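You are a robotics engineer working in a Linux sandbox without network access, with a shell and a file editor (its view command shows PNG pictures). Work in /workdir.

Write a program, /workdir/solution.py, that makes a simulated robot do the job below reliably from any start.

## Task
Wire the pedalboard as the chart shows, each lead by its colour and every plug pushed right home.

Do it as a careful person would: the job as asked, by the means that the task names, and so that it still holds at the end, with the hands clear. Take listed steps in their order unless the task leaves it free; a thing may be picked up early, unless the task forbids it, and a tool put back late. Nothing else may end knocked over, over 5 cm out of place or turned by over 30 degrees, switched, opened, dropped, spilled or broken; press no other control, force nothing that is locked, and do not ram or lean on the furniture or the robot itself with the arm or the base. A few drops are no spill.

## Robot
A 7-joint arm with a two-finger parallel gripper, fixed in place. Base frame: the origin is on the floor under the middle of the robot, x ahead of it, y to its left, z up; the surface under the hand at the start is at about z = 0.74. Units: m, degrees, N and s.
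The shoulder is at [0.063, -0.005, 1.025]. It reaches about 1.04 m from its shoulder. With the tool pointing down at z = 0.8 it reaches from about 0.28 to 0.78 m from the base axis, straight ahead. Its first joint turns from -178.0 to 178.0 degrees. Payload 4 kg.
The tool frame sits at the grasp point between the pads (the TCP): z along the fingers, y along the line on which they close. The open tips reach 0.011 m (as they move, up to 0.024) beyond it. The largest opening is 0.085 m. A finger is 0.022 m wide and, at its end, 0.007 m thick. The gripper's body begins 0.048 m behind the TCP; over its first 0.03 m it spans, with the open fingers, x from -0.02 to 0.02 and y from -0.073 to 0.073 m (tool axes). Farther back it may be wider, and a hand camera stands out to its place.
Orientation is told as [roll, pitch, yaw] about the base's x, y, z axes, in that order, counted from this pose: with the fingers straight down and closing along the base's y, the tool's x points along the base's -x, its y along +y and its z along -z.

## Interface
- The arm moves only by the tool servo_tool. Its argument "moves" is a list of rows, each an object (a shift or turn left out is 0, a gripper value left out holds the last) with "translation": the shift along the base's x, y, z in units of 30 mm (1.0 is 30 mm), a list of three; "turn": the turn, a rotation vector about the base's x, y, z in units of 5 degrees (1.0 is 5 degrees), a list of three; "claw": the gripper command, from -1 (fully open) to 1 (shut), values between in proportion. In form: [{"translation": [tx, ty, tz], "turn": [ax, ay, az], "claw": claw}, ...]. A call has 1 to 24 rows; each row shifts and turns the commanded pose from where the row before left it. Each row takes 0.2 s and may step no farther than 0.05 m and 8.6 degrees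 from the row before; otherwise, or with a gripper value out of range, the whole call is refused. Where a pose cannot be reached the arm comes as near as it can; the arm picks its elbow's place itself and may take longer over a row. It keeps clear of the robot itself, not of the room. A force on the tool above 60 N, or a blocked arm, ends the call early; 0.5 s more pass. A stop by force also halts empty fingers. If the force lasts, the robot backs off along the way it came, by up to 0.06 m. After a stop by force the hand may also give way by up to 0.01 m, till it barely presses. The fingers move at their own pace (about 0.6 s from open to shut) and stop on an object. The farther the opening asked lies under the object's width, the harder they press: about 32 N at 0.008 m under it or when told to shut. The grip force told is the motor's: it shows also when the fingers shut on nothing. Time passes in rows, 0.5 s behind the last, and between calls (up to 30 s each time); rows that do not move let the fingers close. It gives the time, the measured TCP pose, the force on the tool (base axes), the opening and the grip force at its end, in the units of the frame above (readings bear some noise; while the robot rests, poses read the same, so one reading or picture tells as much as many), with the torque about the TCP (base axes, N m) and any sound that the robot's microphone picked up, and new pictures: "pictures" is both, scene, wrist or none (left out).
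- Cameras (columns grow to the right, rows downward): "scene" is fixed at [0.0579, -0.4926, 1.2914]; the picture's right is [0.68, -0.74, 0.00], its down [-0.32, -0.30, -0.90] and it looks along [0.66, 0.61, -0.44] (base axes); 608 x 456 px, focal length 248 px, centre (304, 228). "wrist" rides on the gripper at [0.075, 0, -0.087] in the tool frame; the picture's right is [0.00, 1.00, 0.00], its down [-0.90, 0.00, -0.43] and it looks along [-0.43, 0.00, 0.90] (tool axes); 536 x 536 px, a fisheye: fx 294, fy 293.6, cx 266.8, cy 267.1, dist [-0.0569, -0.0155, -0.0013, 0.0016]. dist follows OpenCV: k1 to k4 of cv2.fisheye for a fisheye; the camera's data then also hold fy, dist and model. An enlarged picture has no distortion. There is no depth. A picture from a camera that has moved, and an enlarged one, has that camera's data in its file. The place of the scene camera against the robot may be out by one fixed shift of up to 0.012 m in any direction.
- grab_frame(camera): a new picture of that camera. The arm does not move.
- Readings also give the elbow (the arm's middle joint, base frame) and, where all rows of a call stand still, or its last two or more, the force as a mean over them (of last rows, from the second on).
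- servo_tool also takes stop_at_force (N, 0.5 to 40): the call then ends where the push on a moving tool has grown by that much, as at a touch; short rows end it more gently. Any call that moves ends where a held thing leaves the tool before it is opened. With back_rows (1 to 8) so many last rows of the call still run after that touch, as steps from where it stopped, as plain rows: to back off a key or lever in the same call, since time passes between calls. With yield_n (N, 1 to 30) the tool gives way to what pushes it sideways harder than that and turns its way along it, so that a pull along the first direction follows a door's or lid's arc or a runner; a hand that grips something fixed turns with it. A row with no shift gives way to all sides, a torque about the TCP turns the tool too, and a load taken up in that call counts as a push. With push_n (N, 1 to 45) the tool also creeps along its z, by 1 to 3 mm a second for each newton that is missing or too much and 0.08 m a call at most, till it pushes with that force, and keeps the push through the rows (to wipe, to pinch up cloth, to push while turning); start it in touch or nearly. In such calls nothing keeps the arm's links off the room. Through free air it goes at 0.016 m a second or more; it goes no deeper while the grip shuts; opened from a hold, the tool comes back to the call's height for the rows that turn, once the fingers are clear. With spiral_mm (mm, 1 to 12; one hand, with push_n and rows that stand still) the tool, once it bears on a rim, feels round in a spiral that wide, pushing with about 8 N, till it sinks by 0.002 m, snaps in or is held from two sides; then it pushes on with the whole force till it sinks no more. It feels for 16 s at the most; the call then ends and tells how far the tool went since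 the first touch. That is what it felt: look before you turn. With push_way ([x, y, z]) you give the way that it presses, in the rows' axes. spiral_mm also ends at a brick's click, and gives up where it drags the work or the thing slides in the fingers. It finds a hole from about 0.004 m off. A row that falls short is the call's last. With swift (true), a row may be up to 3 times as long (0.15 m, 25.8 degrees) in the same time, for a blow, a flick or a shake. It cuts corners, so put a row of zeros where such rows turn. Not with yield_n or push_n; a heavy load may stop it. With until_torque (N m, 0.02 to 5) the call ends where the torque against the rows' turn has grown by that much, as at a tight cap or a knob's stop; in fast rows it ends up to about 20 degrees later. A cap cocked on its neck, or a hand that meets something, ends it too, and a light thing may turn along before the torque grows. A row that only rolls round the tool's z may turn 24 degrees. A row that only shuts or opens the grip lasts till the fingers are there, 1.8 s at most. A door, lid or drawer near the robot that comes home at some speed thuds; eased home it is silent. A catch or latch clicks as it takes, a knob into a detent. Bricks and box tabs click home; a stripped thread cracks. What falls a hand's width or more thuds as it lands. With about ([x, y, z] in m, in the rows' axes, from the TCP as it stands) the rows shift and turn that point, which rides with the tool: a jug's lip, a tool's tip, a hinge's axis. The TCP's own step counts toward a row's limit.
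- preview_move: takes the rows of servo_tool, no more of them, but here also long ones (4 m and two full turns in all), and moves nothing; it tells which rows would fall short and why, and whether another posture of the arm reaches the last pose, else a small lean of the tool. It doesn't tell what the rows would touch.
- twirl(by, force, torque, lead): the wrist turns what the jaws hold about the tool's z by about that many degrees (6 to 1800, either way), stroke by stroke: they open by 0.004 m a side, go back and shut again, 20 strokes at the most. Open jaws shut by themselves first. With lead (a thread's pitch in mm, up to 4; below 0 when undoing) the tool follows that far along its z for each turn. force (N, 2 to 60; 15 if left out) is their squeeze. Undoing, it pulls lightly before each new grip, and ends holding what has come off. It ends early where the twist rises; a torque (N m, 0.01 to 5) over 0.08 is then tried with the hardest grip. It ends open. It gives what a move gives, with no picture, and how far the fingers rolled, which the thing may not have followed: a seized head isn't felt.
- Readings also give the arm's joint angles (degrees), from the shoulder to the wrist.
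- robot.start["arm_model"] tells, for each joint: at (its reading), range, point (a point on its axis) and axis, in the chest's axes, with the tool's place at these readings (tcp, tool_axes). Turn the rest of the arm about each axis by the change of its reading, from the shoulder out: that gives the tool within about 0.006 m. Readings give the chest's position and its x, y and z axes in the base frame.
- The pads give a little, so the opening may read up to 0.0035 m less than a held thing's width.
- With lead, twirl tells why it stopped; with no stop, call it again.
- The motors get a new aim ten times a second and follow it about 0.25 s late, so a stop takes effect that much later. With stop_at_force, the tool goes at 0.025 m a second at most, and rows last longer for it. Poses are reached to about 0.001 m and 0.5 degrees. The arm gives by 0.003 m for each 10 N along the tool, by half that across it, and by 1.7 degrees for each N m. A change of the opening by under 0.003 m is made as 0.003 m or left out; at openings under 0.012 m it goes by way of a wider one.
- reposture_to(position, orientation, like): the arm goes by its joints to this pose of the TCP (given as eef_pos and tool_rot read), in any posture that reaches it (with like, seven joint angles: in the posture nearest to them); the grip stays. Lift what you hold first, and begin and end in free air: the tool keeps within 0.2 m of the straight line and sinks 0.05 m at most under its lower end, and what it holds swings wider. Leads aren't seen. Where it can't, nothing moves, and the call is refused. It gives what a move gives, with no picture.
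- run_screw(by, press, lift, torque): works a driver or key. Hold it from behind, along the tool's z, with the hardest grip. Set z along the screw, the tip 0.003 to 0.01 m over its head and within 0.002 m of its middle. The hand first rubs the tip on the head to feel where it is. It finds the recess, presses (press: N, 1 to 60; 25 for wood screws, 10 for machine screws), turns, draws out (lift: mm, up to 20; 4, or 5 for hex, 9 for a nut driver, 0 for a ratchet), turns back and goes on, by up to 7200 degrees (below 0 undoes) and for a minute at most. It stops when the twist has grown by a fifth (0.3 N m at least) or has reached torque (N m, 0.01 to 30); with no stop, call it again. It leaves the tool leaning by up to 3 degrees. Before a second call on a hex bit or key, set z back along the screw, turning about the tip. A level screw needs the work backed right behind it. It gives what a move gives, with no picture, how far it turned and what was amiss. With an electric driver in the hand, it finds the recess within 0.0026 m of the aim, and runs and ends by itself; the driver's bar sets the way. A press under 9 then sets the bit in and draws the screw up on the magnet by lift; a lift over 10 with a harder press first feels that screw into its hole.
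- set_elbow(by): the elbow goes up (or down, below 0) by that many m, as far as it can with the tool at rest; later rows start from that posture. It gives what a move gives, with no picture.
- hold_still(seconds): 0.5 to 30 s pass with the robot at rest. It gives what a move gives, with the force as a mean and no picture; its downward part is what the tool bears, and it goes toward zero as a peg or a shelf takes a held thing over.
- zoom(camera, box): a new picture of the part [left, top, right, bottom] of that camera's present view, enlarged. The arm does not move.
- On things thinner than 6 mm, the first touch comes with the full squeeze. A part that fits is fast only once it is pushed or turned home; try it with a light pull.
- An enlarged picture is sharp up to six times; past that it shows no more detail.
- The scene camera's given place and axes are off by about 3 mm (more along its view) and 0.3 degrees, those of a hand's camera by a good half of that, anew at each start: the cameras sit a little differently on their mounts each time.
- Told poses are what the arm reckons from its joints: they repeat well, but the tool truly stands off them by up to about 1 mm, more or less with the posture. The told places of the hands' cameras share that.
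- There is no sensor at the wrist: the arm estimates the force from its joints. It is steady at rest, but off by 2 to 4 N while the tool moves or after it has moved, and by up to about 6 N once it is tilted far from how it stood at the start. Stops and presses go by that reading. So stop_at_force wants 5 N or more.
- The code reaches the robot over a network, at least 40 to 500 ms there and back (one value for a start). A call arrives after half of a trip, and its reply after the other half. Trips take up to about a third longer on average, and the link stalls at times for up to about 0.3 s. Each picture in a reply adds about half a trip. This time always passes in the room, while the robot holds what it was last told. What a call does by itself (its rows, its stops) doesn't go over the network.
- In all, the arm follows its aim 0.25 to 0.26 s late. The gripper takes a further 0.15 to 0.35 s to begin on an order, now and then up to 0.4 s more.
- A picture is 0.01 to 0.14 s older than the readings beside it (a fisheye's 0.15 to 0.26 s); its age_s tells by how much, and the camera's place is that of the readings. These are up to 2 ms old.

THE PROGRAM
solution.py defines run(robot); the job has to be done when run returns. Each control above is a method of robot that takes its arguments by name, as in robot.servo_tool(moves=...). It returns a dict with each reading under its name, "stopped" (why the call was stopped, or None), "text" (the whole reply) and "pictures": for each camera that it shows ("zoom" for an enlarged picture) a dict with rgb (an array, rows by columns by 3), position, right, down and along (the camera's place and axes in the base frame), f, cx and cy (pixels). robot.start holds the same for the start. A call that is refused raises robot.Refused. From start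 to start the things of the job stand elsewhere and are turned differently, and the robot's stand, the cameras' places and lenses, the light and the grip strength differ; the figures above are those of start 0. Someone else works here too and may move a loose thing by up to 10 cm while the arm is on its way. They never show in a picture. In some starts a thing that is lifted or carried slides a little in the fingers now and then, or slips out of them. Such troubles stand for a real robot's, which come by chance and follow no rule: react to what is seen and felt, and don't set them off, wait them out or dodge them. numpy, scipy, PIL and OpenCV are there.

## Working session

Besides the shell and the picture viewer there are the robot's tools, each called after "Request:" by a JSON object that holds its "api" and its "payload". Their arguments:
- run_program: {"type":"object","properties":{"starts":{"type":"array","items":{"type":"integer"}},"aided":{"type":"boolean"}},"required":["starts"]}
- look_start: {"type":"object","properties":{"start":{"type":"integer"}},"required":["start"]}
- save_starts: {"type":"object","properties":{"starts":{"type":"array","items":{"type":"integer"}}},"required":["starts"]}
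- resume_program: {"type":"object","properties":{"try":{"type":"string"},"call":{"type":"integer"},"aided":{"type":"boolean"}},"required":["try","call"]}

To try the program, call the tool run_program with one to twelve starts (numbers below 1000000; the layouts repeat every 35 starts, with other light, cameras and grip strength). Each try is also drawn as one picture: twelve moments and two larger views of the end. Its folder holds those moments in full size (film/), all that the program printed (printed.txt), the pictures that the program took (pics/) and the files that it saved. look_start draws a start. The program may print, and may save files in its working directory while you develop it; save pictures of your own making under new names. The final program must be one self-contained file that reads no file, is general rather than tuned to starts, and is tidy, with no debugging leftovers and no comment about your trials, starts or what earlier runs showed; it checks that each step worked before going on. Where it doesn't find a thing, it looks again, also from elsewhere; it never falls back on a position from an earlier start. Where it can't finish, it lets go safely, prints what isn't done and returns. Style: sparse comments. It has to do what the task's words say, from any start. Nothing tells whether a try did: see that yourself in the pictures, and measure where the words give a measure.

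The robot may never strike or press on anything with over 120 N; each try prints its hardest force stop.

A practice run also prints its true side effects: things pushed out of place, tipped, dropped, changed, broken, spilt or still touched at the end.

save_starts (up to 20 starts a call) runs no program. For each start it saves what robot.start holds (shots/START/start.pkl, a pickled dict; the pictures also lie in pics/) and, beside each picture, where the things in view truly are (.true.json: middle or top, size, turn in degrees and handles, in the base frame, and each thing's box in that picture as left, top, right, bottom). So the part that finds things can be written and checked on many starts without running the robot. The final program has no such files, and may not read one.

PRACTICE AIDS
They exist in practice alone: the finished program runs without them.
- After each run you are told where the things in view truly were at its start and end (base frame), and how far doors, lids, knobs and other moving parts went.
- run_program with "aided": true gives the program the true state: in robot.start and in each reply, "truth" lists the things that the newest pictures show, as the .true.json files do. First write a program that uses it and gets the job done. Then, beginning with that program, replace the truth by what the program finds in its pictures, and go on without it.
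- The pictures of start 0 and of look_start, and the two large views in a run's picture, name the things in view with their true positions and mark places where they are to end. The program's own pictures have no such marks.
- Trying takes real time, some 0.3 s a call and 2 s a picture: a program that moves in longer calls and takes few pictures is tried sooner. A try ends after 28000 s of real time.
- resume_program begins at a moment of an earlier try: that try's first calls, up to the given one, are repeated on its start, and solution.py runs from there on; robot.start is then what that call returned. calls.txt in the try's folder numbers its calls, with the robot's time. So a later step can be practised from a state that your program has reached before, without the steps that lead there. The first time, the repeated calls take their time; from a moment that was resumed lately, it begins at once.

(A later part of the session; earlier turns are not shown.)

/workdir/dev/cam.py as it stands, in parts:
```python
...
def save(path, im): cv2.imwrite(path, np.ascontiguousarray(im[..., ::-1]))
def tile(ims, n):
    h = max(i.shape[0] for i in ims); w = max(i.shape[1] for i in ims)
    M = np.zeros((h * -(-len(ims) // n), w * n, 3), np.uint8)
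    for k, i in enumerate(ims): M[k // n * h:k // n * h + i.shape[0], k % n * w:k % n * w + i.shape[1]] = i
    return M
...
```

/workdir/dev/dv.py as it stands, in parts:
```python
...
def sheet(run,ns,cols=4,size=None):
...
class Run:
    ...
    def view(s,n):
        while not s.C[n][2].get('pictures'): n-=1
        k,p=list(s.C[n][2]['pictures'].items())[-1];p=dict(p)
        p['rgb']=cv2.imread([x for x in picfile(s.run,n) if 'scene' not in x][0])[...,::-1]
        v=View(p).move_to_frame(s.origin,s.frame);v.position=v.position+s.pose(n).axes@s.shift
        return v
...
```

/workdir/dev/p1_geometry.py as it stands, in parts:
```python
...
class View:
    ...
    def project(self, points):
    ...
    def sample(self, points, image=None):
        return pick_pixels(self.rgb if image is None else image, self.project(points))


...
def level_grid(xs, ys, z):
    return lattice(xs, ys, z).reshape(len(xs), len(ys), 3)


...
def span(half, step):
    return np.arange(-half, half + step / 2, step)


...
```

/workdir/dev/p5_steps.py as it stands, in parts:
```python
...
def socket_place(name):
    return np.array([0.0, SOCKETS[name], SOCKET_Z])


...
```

Request:
{"api": "run_program", "payload": {"starts": [59,61,63,64,65,68,69]}}

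```text
start 59: the program ran to its end; ended at 455 s after 174 calls; force stops 0; side effects: none; picture: runs/022_start59/film.png
truly, at the start (base frame, m): red patch lead middle [0.32, 0.332, 0.745]; red jack plug middle [0.401, 0.391, 0.747], turned -72.0 degrees; red jack plug middle [0.419, 0.335, 0.747], turned -70.0 degrees; blue patch lead middle [-0.002, 0.521, 0.743]; blue jack plug middle [0.065, 0.615, 0.747], turned -52.0 degrees; blue jack plug middle [0.104, 0.564, 0.747], turned -52.0 degrees; yellow power lead middle [0.283, 0.406, 0.742]; yellow power plug middle [0.286, 0.521, 0.745], turned -18.0 degrees; yellow power plug middle [0.347, 0.502, 0.745], turned -18.0 degrees; green power lead middle [0.358, 0.193, 0.742]; green power plug middle [0.427, 0.261, 0.745], turned -64.0 degrees; green power plug middle [0.455, 0.204, 0.745], turned -64.0 degrees; black power lead middle [0.153, 0.506, 0.743]; black power plug middle [0.196, 0.588, 0.745], turned -48.0 degrees; black power plug middle [0.239, 0.541, 0.745], turned -48.0 degrees
truly, at the end (base frame, m): red patch lead middle [0.218, 0.586, 0.763]; red jack plug middle [0.307, 0.605, 0.777], turned -46.0 degrees; red jack plug middle [0.265, 0.647, 0.777], turned -45.0 degrees; blue patch lead middle [0.373, 0.414, 0.767]; blue jack plug middle [0.505, 0.407, 0.777], turned -45.0 degrees; blue jack plug middle [0.364, 0.548, 0.777], turned -44.0 degrees; yellow power lead middle [0.253, 0.522, 0.759]; yellow power plug middle [0.232, 0.67, 0.777], turned -45.0 degrees; yellow power plug middle [0.401, 0.5, 0.778], turned -45.0 degrees; green power lead middle [0.329, 0.473, 0.764]; green power plug middle [0.43, 0.472, 0.777], turned -45.0 degrees; green power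 plug middle [0.331, 0.571, 0.778], turned -44.0 degrees; black power lead middle [0.449, 0.356, 0.764]; black power plug middle [0.528, 0.373, 0.778], turned -45.0 degrees; black power plug middle [0.458, 0.444, 0.777], turned -44.0 degrees; wiring chart middle [0.508, 0.745, 0.873], turned -41.0 degrees
All ten plugs are home.

start 61: the program ran to its end; ended at 475 s after 199 calls; force stops 0; side effects: none; picture: runs/022_start61/film.png
truly, at the start (base frame, m): red patch lead middle [0.337, 0.014, 0.744]; red jack plug middle [0.417, 0.075, 0.747], turned -71.0 degrees; red jack plug middle [0.438, 0.014, 0.747], turned -71.0 degrees; blue patch lead middle [0.36, 0.384, 0.743]; blue jack plug middle [0.465, 0.431, 0.747], turned -82.0 degrees; blue jack plug middle [0.473, 0.367, 0.747], turned -82.0 degrees; yellow power lead middle [0.388, 0.145, 0.742]; yellow power plug middle [0.491, 0.196, 0.745], turned -80.0 degrees; yellow power plug middle [0.502, 0.133, 0.745], turned -80.0 degrees; green power lead middle [0.399, -0.137, 0.743]; green power plug middle [0.496, -0.126, 0.745], turned -102.0 degrees; green power plug middle [0.482, -0.189, 0.745], turned -102.0 degrees; black power lead middle [0.385, 0.229, 0.743]; black power plug middle [0.442, 0.302, 0.745], turned -58.0 degrees; black power plug middle [0.476, 0.247, 0.745], turned -58.0 degrees; boxed pickup middle [0.522, -0.35, 0.75], turned -4.0 degrees
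truly, at the end (base frame, m): red patch lead middle [0.474, 0.315, 0.763]; red jack plug middle [0.545, 0.26, 0.777], turned -91.0 degrees; red jack plug middle [0.545, 0.32, 0.777], turned -90.0 degrees; blue patch lead middle [0.456, 0.08, 0.767]; blue jack plug middle [0.545, -0.02, 0.777], turned -90.0 degrees; blue jack plug middle [0.545, 0.18, 0.777], turned -89.0 degrees; yellow power lead middle [0.448, 0.24, 0.759]; yellow power plug middle [0.537, 0.36, 0.777], turned -90.0 degrees; yellow power plug middle [0.537, 0.12, 0.778], turned -90.0 degrees; green power lead middle [0.467, 0.151, 0.764]; green power plug middle [0.538, 0.08, 0.777], turned -90.0 degrees; green power plug middle [0.538, 0.22, 0.777], turned -90.0 degrees; black power lead middle [0.469, -0.018, 0.762]; black power plug middle [0.538, -0.06, 0.778], turned -89.0 degrees; black power plug middle [0.538, 0.04, 0.777], turned -90.0 degrees; wiring chart middle [0.78, 0.13, 0.873], turned -89.0 degrees
All ten plugs are home.

start 63: the program ran to its end; ended at 459 s after 176 calls; force stops 0; side effects: none; picture: runs/022_start63/film.png
truly, at the start (base frame, m): red patch lead middle [0.326, 0.317, 0.744]; red jack plug middle [0.415, 0.363, 0.747], turned -82.0 degrees; red jack plug middle [0.424, 0.299, 0.747], turned -82.0 degrees; blue patch lead middle [0.046, 0.56, 0.743]; blue jack plug middle [0.096, 0.664, 0.747], turned -42.0 degrees; blue jack plug middle [0.144, 0.621, 0.747], turned -42.0 degrees; yellow power lead middle [0.263, 0.382, 0.742]; yellow power plug middle [0.321, 0.482, 0.745], turned -46.0 degrees; yellow power plug middle [0.365, 0.436, 0.745], turned -46.0 degrees; green power lead middle [0.51, 0.242, 0.743]; green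 power plug middle [0.592, 0.295, 0.745], turned -76.0 degrees; green power plug middle [0.607, 0.232, 0.745], turned -76.0 degrees; black power lead middle [0.224, 0.468, 0.743]; black power plug middle [0.215, 0.56, 0.745], turned -14.0 degrees; black power plug middle [0.277, 0.544, 0.745], turned -14.0 degrees
truly, at the end (base frame, m): red patch lead middle [0.218, 0.586, 0.762]; red jack plug middle [0.307, 0.605, 0.777], turned -46.0 degrees; red jack plug middle [0.265, 0.647, 0.777], turned -45.0 degrees; blue patch lead middle [0.372, 0.415, 0.767]; blue jack plug middle [0.505, 0.407, 0.777], turned -45.0 degrees; blue jack plug middle [0.364, 0.548, 0.777], turned -44.0 degrees; yellow power lead middle [0.253, 0.522, 0.759]; yellow power plug middle [0.232, 0.67, 0.777], turned -45.0 degrees; yellow power plug middle [0.401, 0.5, 0.778], turned -45.0 degrees; green power lead middle [0.329, 0.473, 0.763]; green power plug middle [0.429, 0.472, 0.777], turned -46.0 degrees; green power plug middle [0.331, 0.571, 0.778], turned -45.0 degrees; black power lead middle [0.447, 0.353, 0.766]; black power plug middle [0.528, 0.373, 0.777], turned -45.0 degrees; black power plug middle [0.458, 0.444, 0.777], turned -44.0 degrees; wiring chart middle [0.551, 0.686, 0.873], turned -43.0 degrees
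All ten plugs are home.

start 64: the program ran to its end; ended at 480 s after 195 calls; force stops 0; side effects: none; picture: runs/022_start64/film.png
truly, at the start (base frame, m): red patch lead middle [0.404, 0.296, 0.744]; red jack plug middle [0.416, 0.395, 0.747], turned -26.0 degrees; red jack plug middle [0.474, 0.368, 0.747], turned -26.0 degrees; blue patch lead middle [0.058, 0.487, 0.743]; blue jack plug middle [0.078, 0.6, 0.747], turned -27.0 degrees; blue jack plug middle [0.135, 0.572, 0.747], turned -27.0 degrees; yellow power lead middle [0.255, 0.396, 0.742]; yellow power plug middle [0.313, 0.495, 0.745], turned -46.0 degrees; yellow power plug middle [0.357, 0.449, 0.745], turned -46.0 degrees; green power lead middle [0.528, 0.247, 0.743]; green power plug middle [0.603, 0.309, 0.745], turned -70.0 degrees; green power plug middle [0.625, 0.248, 0.745], turned -70.0 degrees; black power lead middle [0.178, 0.523, 0.743]; black power plug middle [0.214, 0.609, 0.745], turned -42.0 degrees; black power plug middle [0.261, 0.566, 0.745], turned -42.0 degrees
truly, at the end (base frame, m): red patch lead middle [0.218, 0.59, 0.763]; red jack plug middle [0.307, 0.605, 0.777], turned -46.0 degrees; red jack plug middle [0.265, 0.647, 0.777], turned -46.0 degrees; blue patch lead middle [0.373, 0.415, 0.767]; blue jack plug middle [0.505, 0.407, 0.777], turned -45.0 degrees; blue jack plug middle [0.364, 0.548, 0.777], turned -45.0 degrees; yellow power lead middle [0.253, 0.522, 0.759]; yellow power plug middle [0.232, 0.67, 0.777], turned -45.0 degrees; yellow power plug middle [0.401, 0.5, 0.778], turned -45.0 degrees; green power lead middle [0.33, 0.473, 0.763]; green power plug middle [0.43, 0.472, 0.777], turned -45.0 degrees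; green power plug middle [0.331, 0.571, 0.778], turned -45.0 degrees; black power lead middle [0.446, 0.357, 0.762]; black power plug middle [0.528, 0.374, 0.777], turned -48.0 degrees; black power plug middle [0.458, 0.444, 0.777], turned -45.0 degrees; wiring chart middle [0.572, 0.692, 0.873], turned -46.0 degrees
All ten plugs are home.

start 65: the program ran to its end; ended at 476 s after 180 calls; force stops 0; side effects: none; picture: runs/022_start65/film.png
truly, at the start (base frame, m): red patch lead middle [0.266, 0.318, 0.744]; red jack plug middle [0.351, 0.372, 0.747], turned -76.0 degrees; red jack plug middle [0.366, 0.31, 0.747], turned -76.0 degrees; blue patch lead middle [0.008, 0.617, 0.743]; blue jack plug middle [0.005, 0.732, 0.747], turned -15.0 degrees; blue jack plug middle [0.067, 0.715, 0.747], turned -15.0 degrees; yellow power lead middle [0.192, 0.382, 0.742]; yellow power plug middle [0.275, 0.462, 0.745], turned -62.0 degrees; yellow power plug middle [0.304, 0.405, 0.745], turned -62.0 degrees; green power lead middle [0.355, 0.187, 0.743]; green power plug middle [0.413, 0.265, 0.745], turned -55.0 degrees; green power plug middle [0.45, 0.213, 0.745], turned -55.0 degrees; black power lead middle [0.153, 0.491, 0.743]; black power plug middle [0.177, 0.581, 0.745], turned -35.0 degrees; black power plug middle [0.23, 0.544, 0.745], turned -35.0 degrees
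truly, at the end (base frame, m): red patch lead middle [0.148, 0.591, 0.762]; red jack plug middle [0.237, 0.605, 0.777], turned -46.0 degrees; red jack plug middle [0.194, 0.647, 0.777], turned -45.0 degrees; blue patch lead middle [0.302, 0.414, 0.768]; blue jack plug middle [0.435, 0.407, 0.777], turned -45.0 degrees; blue jack plug middle [0.294, 0.548, 0.777], turned -44.0 degrees; yellow power lead middle [0.183, 0.521, 0.759]; yellow power plug middle [0.161, 0.67, 0.777], turned -44.0 degrees; yellow power plug middle [0.331, 0.5, 0.778], turned -45.0 degrees; green power lead middle [0.258, 0.473, 0.764]; green power plug middle [0.359, 0.472, 0.777], turned -45.0 degrees; green power plug middle [0.26, 0.571, 0.777], turned -45.0 degrees; black power lead middle [0.377, 0.35, 0.765]; black power plug middle [0.458, 0.373, 0.777], turned -45.0 degrees; black power plug middle [0.387, 0.443, 0.777], turned -44.0 degrees; wiring chart middle [0.394, 0.796, 0.873], turned -47.0 degrees
All ten plugs are home.

start 68: the program ran to its end; ended at 466 s after 179 calls; force stops 0; side effects: none; picture: runs/022_start68/film.png
truly, at the start (base frame, m): red patch lead middle [0.308, 0.072, 0.744]; red jack plug middle [0.397, 0.119, 0.747], turned -81.0 degrees; red jack plug middle [0.407, 0.055, 0.747], turned -81.0 degrees; blue patch lead middle [0.386, 0.565, 0.743]; blue jack plug middle [0.5, 0.548, 0.747], turned -115.0 degrees; blue jack plug middle [0.473, 0.49, 0.747], turned -115.0 degrees; yellow power lead middle [0.385, 0.3, 0.742]; yellow power plug middle [0.494, 0.263, 0.745], turned -125.0 degrees; yellow power plug middle [0.457, 0.21, 0.745], turned -125.0 degrees; green power lead middle [0.292, -0.026, 0.742];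 green power plug middle [0.386, 0.0, 0.745], turned -93.0 degrees; green power plug middle [0.382, -0.064, 0.745], turned -93.0 degrees; black power lead middle [0.385, 0.401, 0.743]; black power plug middle [0.477, 0.415, 0.745], turned -101.0 degrees; black power plug middle [0.465, 0.353, 0.745], turned -101.0 degrees; wiring chart middle [0.799, 0.124, 0.873], turned -91.0 degrees
truly, at the end (base frame, m): red patch lead middle [0.469, 0.36, 0.761]; red jack plug middle [0.545, 0.31, 0.777], turned -91.0 degrees; red jack plug middle [0.545, 0.37, 0.777], turned -89.0 degrees; blue patch lead middle [0.457, 0.13, 0.767]; blue jack plug middle [0.545, 0.03, 0.777], turned -90.0 degrees; blue jack plug middle [0.545, 0.23, 0.777], turned -90.0 degrees; yellow power lead middle [0.448, 0.29, 0.759]; yellow power plug middle [0.537, 0.41, 0.777], turned -90.0 degrees; yellow power plug middle [0.538, 0.17, 0.777], turned -90.0 degrees; green power lead middle [0.468, 0.203, 0.763]; green power plug middle [0.538, 0.13, 0.777], turned -90.0 degrees; green power plug middle [0.537, 0.27, 0.778], turned -90.0 degrees; black power lead middle [0.469, 0.032, 0.761]; black power plug middle [0.538, -0.01, 0.777], turned -90.0 degrees; black power plug middle [0.538, 0.09, 0.777], turned -90.0 degrees; wiring chart middle [0.799, 0.124, 0.873], turned -91.0 degrees
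All ten plugs are home.

start 69: the program ran to its end; ended at 496 s after 194 calls; force stops 0; side effects: none; picture: runs/022_start69/film.png
truly, at the start (base frame, m): red patch lead middle [0.301, 0.395, 0.744]; red jack plug middle [0.382, 0.455, 0.747], turned -72.0 degrees; red jack plug middle [0.401, 0.394, 0.747], turned -72.0 degrees; blue patch lead middle [0.033, 0.616, 0.744]; blue jack plug middle [0.04, 0.73, 0.747], turned -19.0 degrees; blue jack plug middle [0.095, 0.713, 0.747], turned -18.0 degrees; yellow power lead middle [0.167, 0.456, 0.742]; yellow power plug middle [0.262, 0.522, 0.745], turned -71.0 degrees; yellow power plug middle [0.282, 0.461, 0.745], turned -71.0 degrees; green power lead middle [0.291, 0.248, 0.742]; green power plug middle [0.327, 0.338, 0.745], turned -41.0 degrees; green power plug middle [0.376, 0.296, 0.745], turned -41.0 degrees; black power lead middle [0.101, 0.574, 0.743]; black power plug middle [0.148, 0.654, 0.745], turned -50.0 degrees; black power plug middle [0.189, 0.605, 0.745], turned -50.0 degrees
truly, at the end (base frame, m): red patch lead middle [0.183, 0.62, 0.762]; red jack plug middle [0.272, 0.64, 0.777], turned -46.0 degrees; red jack plug middle [0.23, 0.682, 0.777], turned -45.0 degrees; blue patch lead middle [0.338, 0.449, 0.767]; blue jack plug middle [0.47, 0.442, 0.777], turned -45.0 degrees; blue jack plug middle [0.329, 0.583, 0.777], turned -45.0 degrees; yellow power lead middle [0.217, 0.558, 0.76]; yellow power plug middle [0.196, 0.705, 0.777], turned -45.0 degrees; yellow power plug middle [0.366, 0.536, 0.777], turned -46.0 degrees; green power lead middle [0.294, 0.509, 0.763]; green power plug middle [0.394, 0.508, 0.777], turned -45.0 degrees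; green power plug middle [0.295, 0.606, 0.777], turned -45.0 degrees; black power lead middle [0.407, 0.398, 0.777]; black power plug middle [0.493, 0.408, 0.777], turned -45.0 degrees; black power plug middle [0.421, 0.478, 0.777], turned -46.0 degrees; wiring chart middle [0.559, 0.692, 0.873], turned -44.0 degrees
Trying again: a place is out of reach
All ten plugs are home.
```

```bash
cd /workdir && python3 dev/lg.py 022 | cut -c1-260; grep -n "chart" runs/022_start69/log.txt | cut -c1-150; n=$(grep " chart " runs/022_start69/log.txt | head -1 | awk '{print $1}'); cd dev; python3 -c "
from dv import *
sheet('022_start69',[$n-1,$n],2,800)"
```

```text
== 022_start59
   gaps -1.9..0.4 end 173  455.4 
== 022_start61
 59  147.6 STEP red DRIVE OUT
 61 150.6 hover red [-145.1 -38.4 747. ] yaw -58.8 pitch -0.0 score 0.97 80
 67 176.7 in hand red [-79.9 169.8 777.8] yaw -0.3 pitch -5.3 score 1.00
 71 184.1 pressed [-8.41 -0.32 -1.56]
 72 185.7 pushed [-2.98 -0.33 -2.75]
136  350.6 STEP blue CHORUS OUT
138 352.4 hover blue [-88.5 216.3 745.6] yaw 6.7 pitch 0.0 score 0.86 184
141 354.2 TOW blue 22 [-127.26 211.71 765.5 ] 9.71 []
141 354.2 place [-200.41 233.08 765.5 ] 9.71
144 360.5 pinched 3.5
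151  376.3 STEP blue CHORUS OUT
155 382.8 down [-0.11 0.93 2.99]
165  418.4 STEP blue DELAY IN
167 422.1 hover blue [-169.5 199.7 746.9] yaw 80.5 pitch 0.0 score 0.67 0
   gaps -1.5..1.0 end 198  475.3 
== 022_start63
141  392.0 STEP blue DELAY IN
151 438.6 pressed [-5.29 0.26 -2.5 ]
152 441.0 pushed [ 1.02 0.24 -3.15] heard: snap
   gaps -2.4..0.1 end 175  459.2 
== 022_start64
 57  148.6 STEP red DRIVE OUT
 59 152.2 hover red [-151.8 -33.1 747.1] yaw -80.5 pitch -0.0 score 0.92 89
 67 184.2 pressed [-10.36 -0.07 0.06]
 68 185.7 pushed [-10.38 0. -0.61]
104  267.1 STEP green POWER 9V
106 269.6 no grasp
109 271.7 TOW green 14 [ -35.72 -295.79 765.5 ] -24.49 []
109 271.7 place [-129.12 -286.74 765.5 ] -24.49
112 278.9 pinched 6.5
161  421.4 STEP blue DELAY IN
189 474.9 seat CHORUS IN 1.98 1.0
   gaps -1.0..2.0 end 194  479.6 
== 022_start65
 57  151.6 STEP red DRIVE OUT
 67 195.1 pressed [-8.17 -0.02 -6.58]
 68 196.7 pushed [-4.24 0.01 -6.99]
 70 199.3 in hand red [-85.6 170. 781.1] yaw -0.1 pitch 1.2 score 0.97
146  417.2 STEP blue DELAY IN
148 420.6 hover blue [-132.9 187.7 746.9] yaw 65.3 pitch 0.0 score 0.97 93
   gaps -2.6..0.1 end 179  475.7 
== 022_start68
 31   72.8 STEP black DELAY 12V
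 39 107.3 in hand black [ -52.4 -210. 780.9] yaw -0.3 pitch -8.1 score 0.68
103  274.1 STEP green POWER 9V
105 276.6 grasp 0 0
145  404.9 STEP blue DELAY IN
147 407.9 hover blue [-125.8 184.8 746.8] yaw 47.1 pitch 0.0 score 0.83 90
149 412.4 down [0.69 0.64 3.29]
   gaps -2.3..0.1 end 178  465.4 
== 022_start69
 29   70.2 STEP black DELAY 12V
 37 103.9 in hand black [ -54.8 -210.1 777.7] yaw 0.4 pitch -5.4 score 0.71
 59  159.4 STEP red DRIVE OUT
 61 163.0 hover red [-135.8 -29.2 747. ] yaw -70.9 pitch -0.0 score 0.97 132
 64 166.3 TOW red 27 [-155.13 26.51 765.5 ] -73.88 []
 64 166.3 place [-106.94 -21.4 765.5 ] -73.88
 67 173.8 pinched 3.5
 88  232.6 STEP yellow DRIVE 18V
100 271.2 . servo 4 [-16.1 211.3 832. ] [-1.9, 0.3, 44.8] F [-1. 0.4 -1.4] w 0.0196 j [-42, -136, -99, -35] e 1.09 ['out of reach, approached as far as the arm can: row 3
100 271.2 SETBACK a place is out of reach
160  435.7 STEP blue DELAY IN
178 483.7 seat POWER 12V 2.49 0.97
   gaps -2.3..2.5 end 193  495.8 
26: 13   22.9 chart -0.1 -0.06 36 True True {'red': ['DRIVE OUT', 'CHORUS IN'], 'blue': ['CHORUS OUT', 'DELAY IN'], 'yellow': ['DRIVE 18V', 'POWER 18V
```

```bash
cd /workdir && sed -n '/^ *1[5-9] /p;/^ *[2-4][0-9] /p' runs/022_start69/log.txt | grep -v "survey\|ink\|cover" | cut -c1-330; grep " seat " runs/022_start69/log.txt; ls runs/022_start69 | head -20
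```

```text
 15   25.5 over black {}
 15   25.5 STEP black POWER 12V
 16   28.3       . servo 5  [-14.6 136.8 873.8] [0.1, 0.0, 39.9] F [ 0.1  0.3 -0.5] w 0.0196 j [-31, -151, -84, -44] e 1.21 
 17   28.3 hover black [-90.1 144.6 745.4] yaw -4.8 pitch 0.0 score 0.81 0 
 17   28.3 grasp 0 6
 18   31.4       . servo 10  [-96.1 145.2 783.8] [-0.4, -5.9, 40.4] F [-0.4 -0.3  0.6] w 0.0196 j [-27, -146, -54, -61] e 1.26 
 19   33.0       . servo 5 8 [-95.2 145.1 766.1] [-0.4, -5.9, 40.5] F [-0.  -0.1  0.2] w 0.0196 j [-26, -145, -53, -62] e 1.25 
 19   33.0 down [ 0.07  0.08 -0.21]
 20   34.3       . servo 1  [-95.4 144.9 765.9] [-0.2, -6.1, 40.5] F [1.1 1.1 0.6] w 0.0108 j [-26, -145, -52, -62] e 1.25 
 21   54.8       . servo 24 15 [ -59.1 -109.6  830.3] [0.0, -5.9, 44.8] F [ 0.1  0.8 -0.5] w 0.0108 j [-32, -147, -50, -33] e 1.31 
 22   57.9       . servo 6 15 [ -59.1 -109.7  797.2] [0.0, -5.9, 45.3] F [ 0.1 -0.4  0.8] w 0.0108 j [-30, -145, -46, -35] e 1.3 
 23   57.9 expect black [ -53.9 -109.7  776.5] yaw 0.2 pitch 0.0 score 0.00 
 23   57.9 in hand black [ -54.5 -109.9  777.2] yaw 0.3 pitch -0.9 score 0.71 
 23   57.9 hole [array([ 0.46, -0.13,  0.  ])]
 23   57.9 room 5.09 5.88
 24   60.0       . servo 4  [ -30.9 -109.9  796.8] [0.0, -5.9, 45.3] F [-0.4 -0.2 -1.3] w 0.0108 j [-31, -145, -49, -32] e 1.28 
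 25   65.4       . servo 4  [ -13.1 -109.8  797.9] [-1.3, 4.0, 44.8] F [-2.2  0.1 -0.2] w 0.0108 j [-32, -149, -69, -26] e 1.23 ['the tool went since the first touch: [0.0086, 0.0092, 0.0001]', 'heard: snap', 'stopped in row 4: it sank and bears again, or is held from two sides; ']
 25   65.4 pressed [ 1.02 -0.46 -4.07] heard: snap
 26   66.6       . servo 1  [ -12.9 -109.8  798. ] [-1.3, 3.9, 44.8] F [-1.3  0.3 -0.2] w 0.0196 j [-32, -149, -69, -26] e 1.23 
 27   68.0       . servo 4  [  -9.  -108.7  849.9] [-1.3, 3.9, 44.8] F [-0.6  0.1 -2. ] w 0.0196 j [-34, -150, -76, -24] e 1.25 
 28   70.2       . servo 7  [-75.2 110.3 969.4] [0.0, 0.1, 44.9] F [-0.6  0.5 -0.4] w 0.0196 j [-35, -153, -86, -43] e 1.3 
 29   70.2 STEP black DELAY 12V
 30   74.3       . servo 12  [-87.  150.4 872.1] [0.1, 0.2, 115.1] F [0.  1.8 0.4] w 0.0196 j [-46, -140, -77, 15] e 1.24 
 31   74.3 hover black [-112.1   78.2  745.5] yaw 69.5 pitch -0.0 score 1.00 0 
 31   74.3 grasp 0 6
 32   77.3       . servo 10  [-114.7   71.3  783.3] [-0.1, -6.0, 114.8] F [-0.1  0.8  1. ] w 0.0196 j [-46, -135, -51, 10] e 1.26 
 33   79.0       . servo 5 8 [-114.6   73.3  766.3] [-0.1, -6.0, 114.8] F [-0.  -0.7 -0.4] w 0.0196 j [-45, -133, -50, 9] e 1.25 
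 33   79.0 down [-0.75 -0.04 -0.01]
 34   80.2       . servo 1  [-113.8   73.8  766.4] [-0.1, -6.0, 114.8] F [-0.6 -1.  -0.2] w 0.0108 j [-45, -133, -50, 9] e 1.25 
 35   97.9       . servo 24 15 [ -60.2 -210.2  912.3] [0.2, -5.9, 45.2] F [-0.3  1.7 -0.1] w 0.0108 j [-36, -153, -59, -18] e 1.35 
 36  103.9       . servo 8 15 [ -60.5 -210.2  797. ] [0.2, -6.0, 45.3] F [1.4 1.  0.6] w 0.0108 j [-31, -146, -44, -23] e 1.3 
 37  103.9 expect black [ -55.1 -210.1  776.2] yaw 0.2 pitch -0.0 score 0.00 
 37  103.9 in hand black [ -54.8 -210.1  777.7] yaw 0.4 pitch -5.4 score 0.71 
 38  105.6       . servo 2  [ -67.1 -209.4  795.5] [-0.3, -11.1, 45.3] F [1.3 0.8 0.5] w 0.0108 j [-28, -142, -34, -28] e 1.32 
 39  105.6 expect black [ -59.6 -209.4  776.8] yaw 0.2 pitch -0.3 score 0.00 
 39  105.6 in hand black [ -59.4 -209.4  776.2] yaw 0.2 pitch 0.1 score 0.71 
 39  105.6 hole [array([-0.12, -0.15,  0.  ])]
 39  105.6 room 6.32 11.36
 40  107.9       . servo 5  [ -35.  -210.1  795.7] [0.0, -11.3, 45.2] F [-0.4 -0.1 -0.3] w 0.0108 j [-29, -143, -38, -26] e 1.3 
 41  111.7       . servo 4  [ -20.2 -210.3  796.9] [-0.1, -7.4, 45.3] F [-0.8  1.1 -1.4] w 0.0108 j [-31, -145, -47, -23] e 1.28 ['the tool went since the first touch: [0.006, 0.006, 0.0008]', 'heard: snap', 'stopped in row 4: it sank and bears again, or is held from two sides; ']
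 41  111.7 pressed [ 0.3   0.04 -1.39] heard: snap
 42  112.9       . servo 1  [ -20.2 -210.3  796.9] [-0.1, -7.4, 45.3] F [-0.5  0.9 -1.3] w 0.0196 j [-31, -145, -47, -23] e 1.28 
 43  114.3       . servo 4  [ -26.5 -210.8  849.4] [-0.1, -7.4, 45.2] F [ 0.1  0.1 -2.2] w 0.0196 j [-34, -147, -53, -21] e 1.31 
 44  116.1       . servo 5  [-74.6 -99.5 970.1] [-0.1, -0.2, 45.1] F [-0.7  0.1  0. ] w 0.0196 j [-39, -155, -76, -27] e 1.35 
 45  116.1 over red {}
 45  116.1 STEP red CHORUS IN
 46  118.2       . servo 5  [  -1.4 -125.9  871.7] [0.2, 0.2, 20.1] F [ 0.2  0.8 -1.3] w 0.0229 j [-28, -156, -71, -45] e 1.28 
 47  118.2 hover red [-68.9 -94.  746.9] yaw -27.2 pitch 0.0 score 0.92 0 
 47  118.2 grasp 0 6
 48  121.5       . servo 10  [-75.4 -90.4 783.8] [0.0, -5.9, 18.1] F [ 1.3  0.2 -0.2] w 0.0229 j [-22, -149, -43, -63] e 1.31 
 49  123.1       . servo 5 8 [-73.5 -91.7 765.6] [-0.1, -5.9, 18.1] F [0.8 0.9 0.6] w 0.0229 j [-22, -148, -41, -64] e 1.29 
 49  123.1 down [-0.13  0.05 -0.71]
174  480.9 seat DELAY 12V 0.53 0.94
176  482.2 seat DELAY IN -2.3 0.69
178  483.7 seat POWER 12V 2.49 0.97
180  485.1 seat POWER 9V -0.28 1.0
182  486.4 seat POWER 18V 0.61 1.0
184  488.0 seat CHORUS OUT -0.04 0.92
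186  489.4 seat CHORUS 9V -0.38 1.0
188  490.7 seat CHORUS IN 0.59 1.0
190  492.3 seat DRIVE OUT -0.02 0.69
192  493.8 seat DRIVE 18V -0.29 0.72
calls.txt
film
film.png
frame.pkl
log.pkl
log.txt
pics
printed.txt
solution.py
```

View /workdir/pics/a.png

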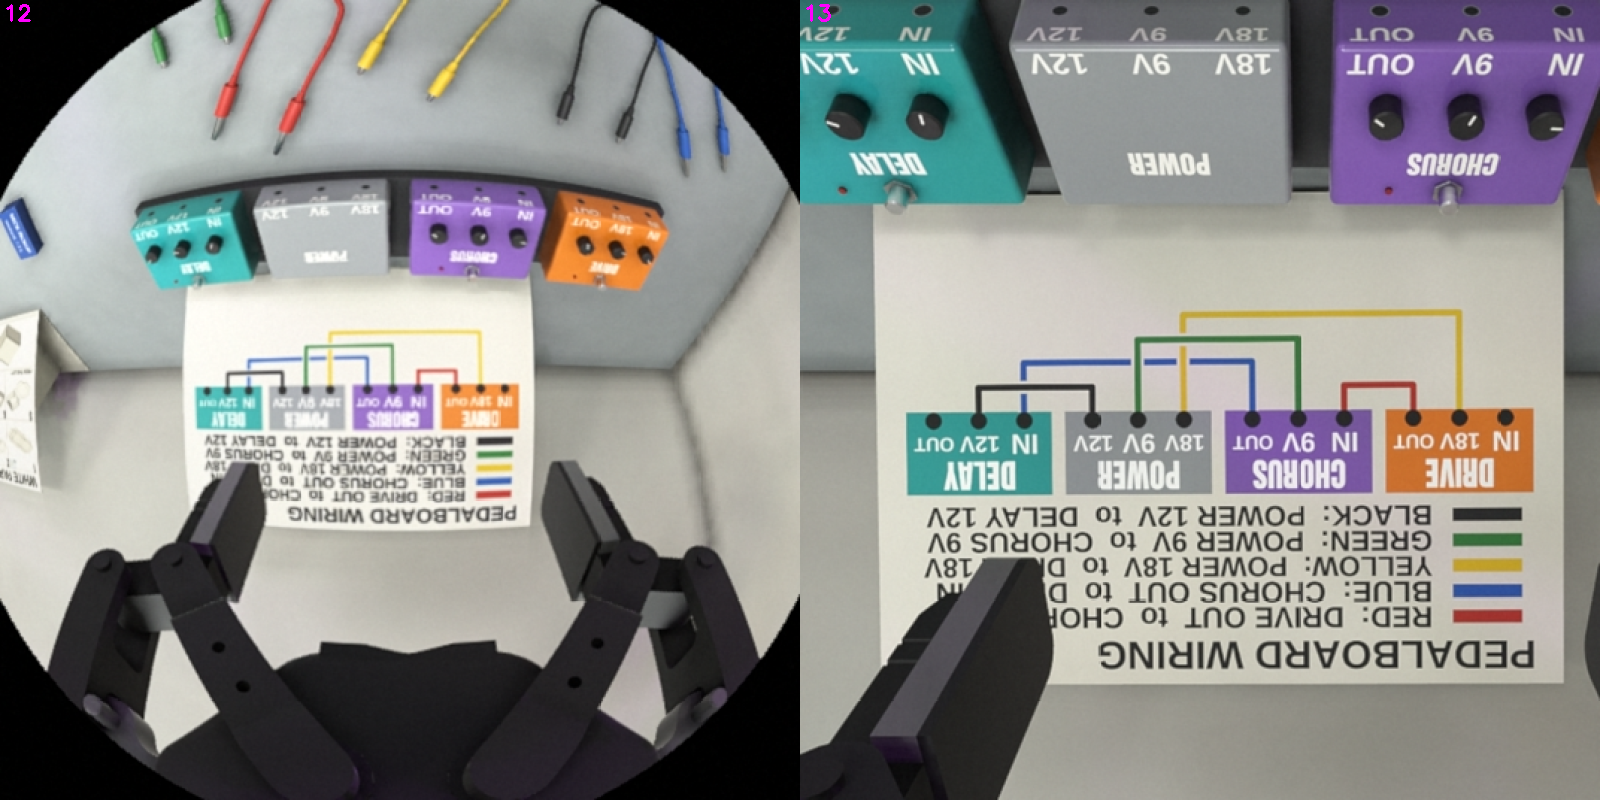

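```bash
cd /workdir/dev; grep -n "heard" ../runs/022_start69/log.txt | cut -c1-60,150-330 | grep -v "pressed"; python3 -c "
from dv import *
r=Run('022_start69')
print([n for n,c in enumerate(r.C) if c[2].get('pictures')])
sheet('022_start69',[29,45,178,180,194,174],3,600)"
```

```text
47: 25   65.4       . servo 4  [ -13.1 -109.8  797.9] [-1.3,nce the first touch: [0.0086, 0.0092, 0.0001]', 'heard: snap', 'stopped in row 4: it sank and bears again, or is held from two sides; ']
72: 41  111.7       . servo 4  [ -20.2 -210.3  796.9] [-0.1,ince the first touch: [0.006, 0.006, 0.0008]', 'heard: snap', 'stopped in row 4: it sank and bears again, or is held from two sides; ']
96: 55  154.6       . servo 4  [-16.1 110.2 796.1] [-1.1, 4. the first touch: [0.0168, 0.017, 0.001]', 'heard: snap', 'stopped in row 4: it sank and bears again, or is held from two sides; ']
139: 84  228.1       . servo 4  [-19.5 170.1 796.3] [-0.6, -ce the first touch: [0.0139, 0.0144, 0.0002]', 'heard: snap', 'stopped in row 4: it sank and bears again, or is held from two sides; ']
163: 98  268.6       . servo 4  [-14.7 210.7 799.4] [-2.2, 0e the first touch: [0.0091, 0.0098, 0.0014]', 'heard: snap', 'stopped in row 4: it sank and bears again, or is held from two sides; ']
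188:114  302.4       . servo 4  [-14.8 -29.6 799. ] [-1.6, -ce the first touch: [0.0088, 0.0091, 0.0012]', 'heard: snap', 'stopped in row 4: it sank and bears again, or is held from two sides; ']
212:128  342.7       . servo 4  [-13.5 -70.2 797.3] [-0.9, 2e the first touch: [0.0082, 0.0084, -0.0002]', 'heard: snap', 'stopped in row 4: it sank and bears again, or is held from two sides; ']
234:142  387.3       . servo 4  [-13.   70.  797.4] [-0.7, 3e the first touch: [0.0084, 0.0088, 0.0006]', 'heard: snap', 'stopped in row 4: it sank and bears again, or is held from two sides; ']
258:156  430.8       . servo 4  [-20.9  30.1 796.1] [-0.5, -ce the first touch: [0.0142, 0.0146, 0.0007]', 'heard: snap', 'stopped in row 4: it sank and bears again, or is held from two sides; ']
280:170  476.3       . servo 4  [ -22.2 -170.3  795.5] [-0.3since the first touch: [0.0136, 0.0139, 0.0001]', 'heard: snap', 'stopped in row 4: it sank and bears again, or is held from two sides; ']
[0, 3, 4, 6, 7, 9, 10, 12, 13, 15, 17, 23, 29, 31, 37, 39, 45, 47, 53, 59, 61, 63, 64, 74, 76, 82, 88, 90, 96, 104, 106, 112, 118, 120, 126, 132, 134, 140, 146, 148, 154, 160, 162, 168, 174, 176, 178, 180, 182, 184, 186, 188, 190, 192, 194]
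```

View /workdir/pics/a.png

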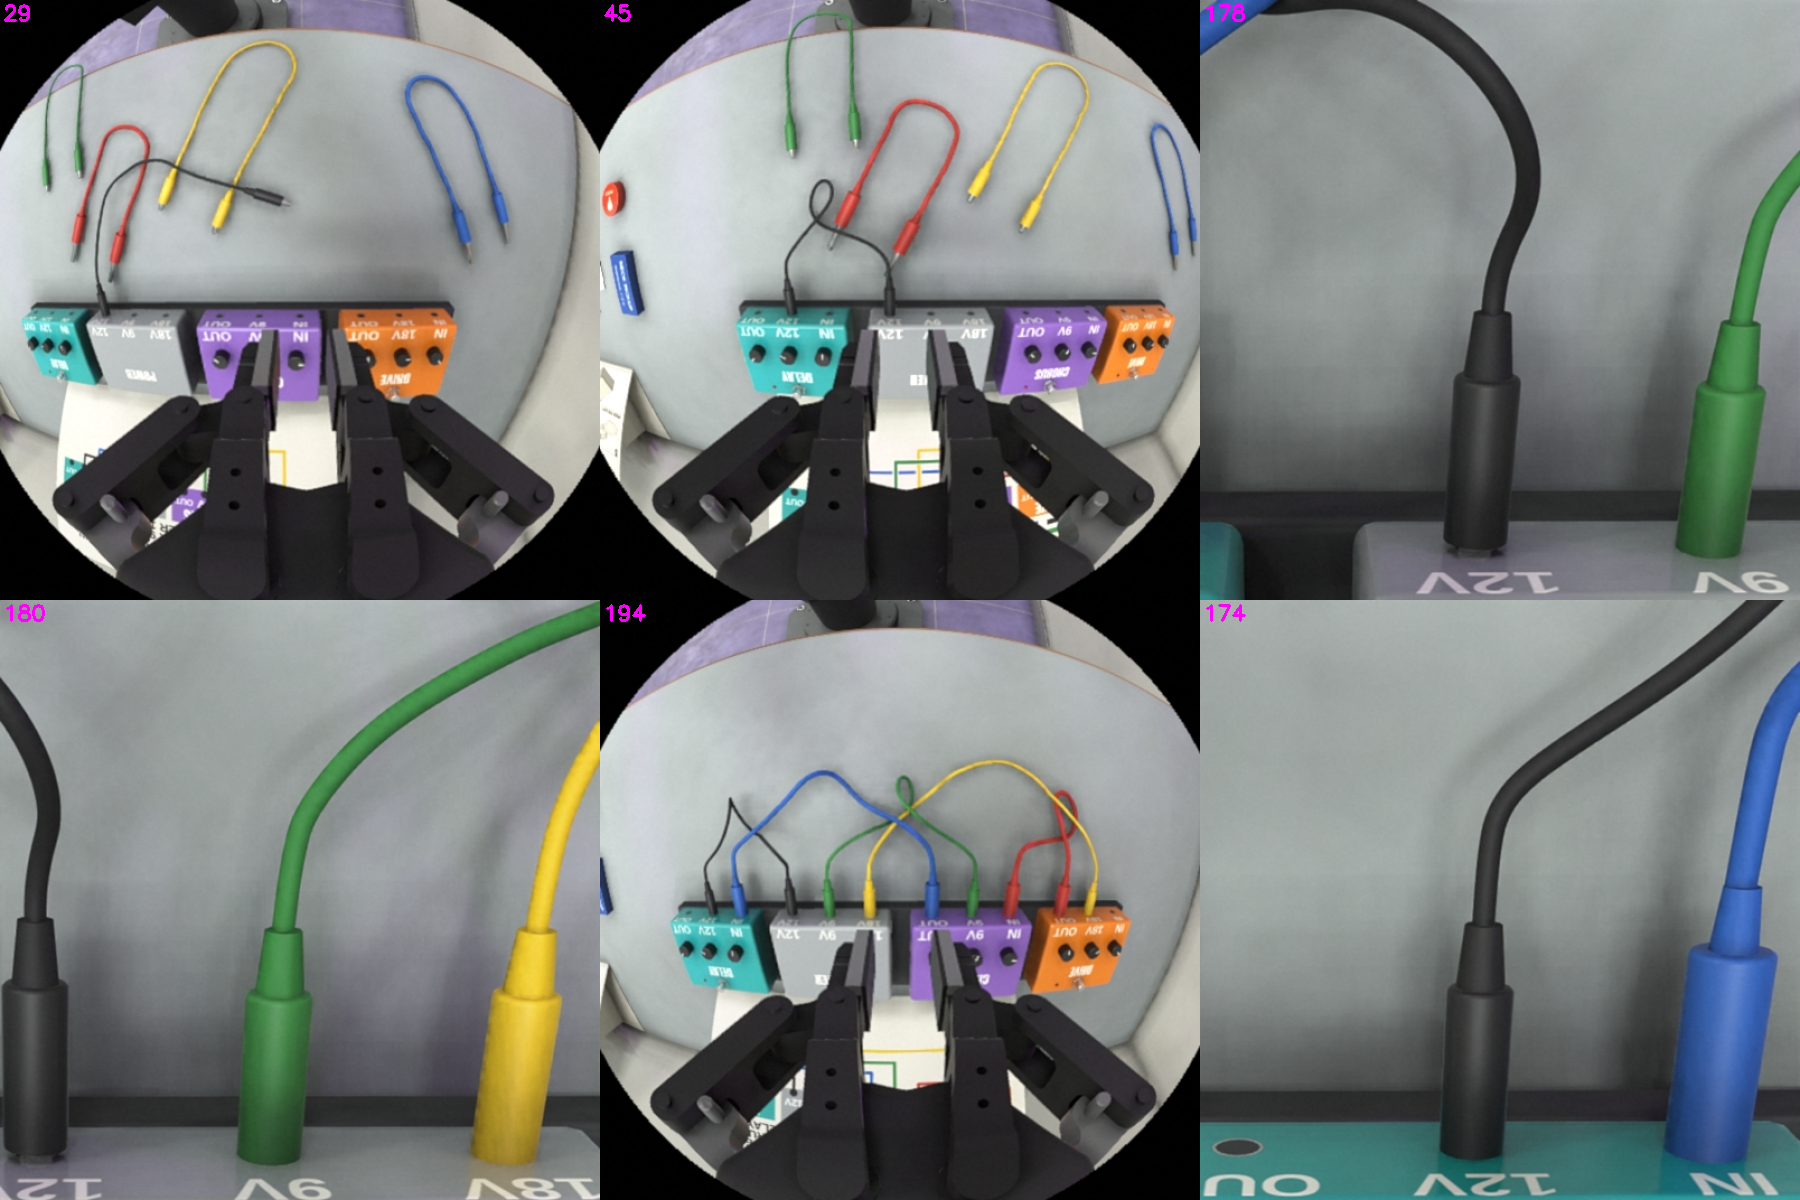

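```bash
cd /workdir/dev; cat > t_gap.py <<'E'
from dv import *
run,sock=sys.argv[1],sys.argv[2]
r=Run(run);hole=socket_place(sock);ims=[]
for n,c in enumerate(r.C):
    if n<int(sys.argv[3]) or not c[2].get('pictures'): continue
    v=r.view(n)
    p=v.project(hole)
    if not (5<p[0]<v.rgb.shape[1]-5 and 5<p[1]<v.rgb.shape[0]-5): continue
    g=hole+level_grid(np.arange(-0.05,0.012,0.0002),span(0.014,0.0002),0)
    im=np.ascontiguousarray(v.sample(g));
    for x in (0,-0.028): cv2.line(im,(0,int((x+0.05)/0.0002)),(25,int((x+0.05)/0.0002)),(255,0,255),1)
    cv2.putText(im,str(n),(3,20),0,0.6,(255,0,255),2);ims.append(im)
save('/workdir/pics/a.png',tile(ims,12))
E
python3 t_gap.py 022_start69 "POWER 12V" 28; cat x_pull.py; sed -n '/^ *1[4-7][0-9] /p' ../runs/022_start69/log.txt | grep -v "survey\|ink\|cover" | cut -c1-170
```

```text
def run(robot):
    arm = resumed(robot, "014_start44", 54)
    hole = socket_place("POWER 12V")
    look_down(arm, -0.08, hole[1] - 0.03, HOVER + 0.03)
    view = arm.zoom(box(hole - 0.035 * X, 0.045, 0.02, 0))
    plug = measure_plugged("black", hole, view)
    for p in true_plugs(_S["truth"]):
        print(p.colour, np.round(p.centre * 1000, 2), round(p.yaw, 2), round(p.pitch, 2))
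    print([t for t in _S["truth"] if "black" in t["name"]])
    print(plug)
    pose = next(grasps(arm, set(), plug.at(HOLD_AT), 0, plug.kind.radius, 12, SOCKET_Z - 0.009))
    come_down(arm, pose, plug.kind.radius)
    arm.grip(0)
    print(arm.reply["text"])
    for k in range(8):
        arm.move(arm.command.shifted(-0.001 * X))
        print(k, np.round(arm.pose.position * 1000, 1), np.round(np.array(arm.reply["force"]) @ arm.frame, 1), arm.heard)
140  380.0 expect green [-54.1  69.8 776.7] yaw 0.1 pitch 0.4 score 0.00 
140  380.0 in hand green [-55.9  69.7 778. ] yaw 0.2 pitch -1.1 score 0.94 
140  380.0 hole [array([0.75, 0.11, 0.  ])]
140  380.0 room 4.12 5.88
141  382.0       . servo 4  [-30.4  69.7 796.1] [0.1, -5.7, 45.2] F [-0.1  1.1 -1.1] w 0.0108 j [-43, -133, -62, -52] e 1.23 
142  387.3       . servo 4  [-13.   70.  797.4] [-0.7, 3.1, 45.1] F [-1.3  0.3 -0.3] w 0.0108 j [-45, -138, -79, -41] e 1.18 ['the tool went since the first touch: [0.008
142  387.3 pressed [ 0.37 -0.37 -3.13] heard: snap
143  388.6       . servo 1  [-13.   70.  797.4] [-0.7, 3.1, 45.1] F [-1.3  0.2  0. ] w 0.0196 j [-45, -138, -79, -41] e 1.18 
144  390.0       . servo 4  [-10.2  71.1 849.5] [-0.7, 3.1, 45.1] F [-0.1  0.  -0.5] w 0.0196 j [-46, -139, -85, -39] e 1.19 
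145  392.0       . servo 7  [-99.4 248.1 976.8] [-0.2, -5.7, 44.7] F [-0.1 -0.4  0.4] w 0.0196 j [-45, -137, -92, -55] e 1.25 
146  392.0 over blue {}
146  392.0 STEP blue CHORUS OUT
147  394.2       . servo 5  [-45.4 295.1 885.3] [2.9, -12.0, 69.4] F [ 0.6 -0.2  0.2] w 0.0235 j [-49, -131, -76, -31] e 1.19 
148  394.2 hover blue [-90.  282.7 744.7] yaw 26.3 pitch 0.0 score 1.00 0 
148  394.2 grasp 0 6
149  397.0       . servo 9  [-96.8 279.1 783.7] [0.0, -6.1, 71.3] F [0.5 0.6 1.4] w 0.0235 j [-45, -131, -69, -37] e 1.17 
150  398.6       . servo 5 8 [-94.9 280.3 765.8] [0.0, -6.1, 71.3] F [-0.1  0.8  1.3] w 0.0235 j [-45, -131, -68, -38] e 1.16 
150  398.6 down [-0.18 -0.14 -0.51]
151  399.8       . servo 1  [-94.8 280.2 766.1] [0.0, -6.1, 71.3] F [0.1 0.6 1.8] w 0.0141 j [-45, -131, -68, -38] e 1.16 
152  419.2       . servo 24 15 [-87.6  54.6 831. ] [0.0, -6.2, 47.8] F [-0.4  0.7  0.6] w 0.0136 j [-44, -135, -58, -55] e 1.28 
153  423.3       . servo 7 15 [-88.1  30.  797.1] [-0.1, -6.2, 45.1] F [0.6 0.4 1.1] w 0.0136 j [-42, -133, -53, -58] e 1.27 
154  423.3 expect blue [-82.6  30.  776. ] yaw 0.0 pitch 0.1 score 0.00 
154  423.3 in hand blue [-82.   30.2 778.1] yaw 0.2 pitch 1.0 score 1.00 
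154  423.3 hole [array([0.84, 0.34, 0.  ])]
154  423.3 room 9.61 6.1
155  425.6       . servo 5  [-55.6  30.  794.9] [-0.1, -6.2, 45.0] F [-0.6  1.5 -0.1] w 0.0136 j [-42, -133, -56, -54] e 1.26 
156  430.8       . servo 4  [-20.9  30.1 796.1] [-0.5, -2.1, 45.0] F [-1.6  0.9 -0.3] w 0.0136 j [-43, -136, -67, -45] e 1.22 ['the tool went since the first touch: [0.01
156  430.8 pressed [-0.02 -0.19 -2.85] heard: snap
157  432.0       . servo 1  [-20.9  30.1 796.1] [-0.6, -2.1, 45.0] F [-1.1  0.3 -0.4] w 0.0235 j [-43, -136, -67, -45] e 1.22 
158  433.4       . servo 4  [-23.   30.8 849.7] [-0.5, -2.1, 45.0] F [ 0.2 -0.4 -1.3] w 0.0235 j [-45, -138, -72, -44] e 1.24 
159  435.7       . servo 7  [-99.  250.2 976.5] [0.1, -5.9, 45.1] F [ 0.8  0.3 -0.6] w 0.0235 j [-44, -138, -92, -54] e 1.25 
160  435.7 STEP blue DELAY IN
161  439.3       . servo 12  [-115.1  260.2  872.8] [-0.1, 0.1, 114.9] F [0.1 0.7 1.1] w 0.0235 j [-54, -130, -87, 9] e 1.19 
162  439.3 hover blue [-142.   191.1  746.9] yaw 68.8 pitch 0.0 score 0.97 0 
162  439.3 grasp 0 6
163  442.3       . servo 10  [-144.3  184.7  784.3] [0.0, -6.1, 113.9] F [ 0.8  0.8 -0.1] w 0.0235 j [-53, -127, -59, -2] e 1.22 
164  443.9       . servo 5 8 [-144.1  186.   765.6] [0.0, -6.1, 113.9] F [-0.4  0.9  0.4] w 0.0235 j [-52, -126, -57, -3] e 1.21 
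164  443.9 down [-0.31 -0.36 -0.71]
165  445.3       . servo 1  [-144.   186.2  765.8] [0.0, -6.1, 113.9] F [-0.3  0.8  0.4] w 0.0141 j [-52, -126, -57, -3] e 1.21 
166  465.2       . servo 24 15 [ -92.5 -146.7  839.7] [0.0, -6.3, 49.8] F [0.9 1.4 0.1] w 0.0141 j [-44, -138, -50, -33] e 1.32 
167  469.4       . servo 7 15 [ -89.3 -170.4  794.9] [0.0, -6.1, 45.2] F [0.  0.8 0.8] w 0.0141 j [-39, -135, -45, -38] e 1.3 
168  469.4 expect blue [ -83.9 -170.4  776.2] yaw 0.1 pitch 0.0 score 0.00 
168  469.4 in hand blue [ -81.8 -169.9  776. ] yaw 0.2 pitch 0.9 score 1.00 
168  469.4 hole [array([0.38, 0.16, 0.  ])]
168  469.4 room 11.08 6.08
169  471.6       . servo 5  [ -58.3 -170.1  795.5] [0.0, -6.1, 45.3] F [-0.4  1.1 -0.5] w 0.0141 j [-40, -136, -48, -35] e 1.29 
170  476.3       . servo 4  [ -22.2 -170.3  795.5] [-0.3, -2.8, 45.1] F [-1.1  0.5  0.5] w 0.0136 j [-40, -138, -58, -29] e 1.25 ['the tool went since the first touch: [0
170  476.3 pressed [ 0.88  0.11 -2.82] heard: snap
171  478.0       . servo 1  [ -22.2 -170.3  795.6] [-0.3, -2.8, 45.2] F [-0.4  1.   0.8] w 0.0235 j [-40, -138, -58, -29] e 1.25 
172  479.4       . servo 4  [ -24.7 -169.5  850.4] [-0.3, -2.8, 45.1] F [ 0.1  0.1 -0.7] w 0.0235 j [-43, -141, -64, -28] e 1.28 
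173  480.9       . servo 4  [  -5.2 -240.1  902.8] [0.1, -0.1, 45.0] F [0.4 1.  0.3] w 0.0235 j [-45, -144, -77, -16] e 1.27 
174  480.9 seat DELAY 12V 0.53 0.94
175  482.2       . servo 2  [  -5.6 -199.3  902.8] [0.0, -0.2, 45.0] F [-0.3 -1.  -0.3] w 0.0235 j [-45, -144, -77, -20] e 1.28 
176  482.2 seat DELAY IN -2.3 0.69
177  483.7       . servo 3  [  -4.4 -140.4  902.9] [-0.1, 0.2, 45.0] F [-1.3  0.2 -0.3] w 0.0235 j [-44, -144, -78, -25] e 1.27 
178  483.7 seat POWER 12V 2.49 0.97
179  485.1       . servo 2  [  -4.7 -100.1  902.5] [-0.1, 0.3, 45.1] F [-0.9  0.2 -0.5] w 0.0235 j [-44, -144, -79, -28] e 1.27 
```

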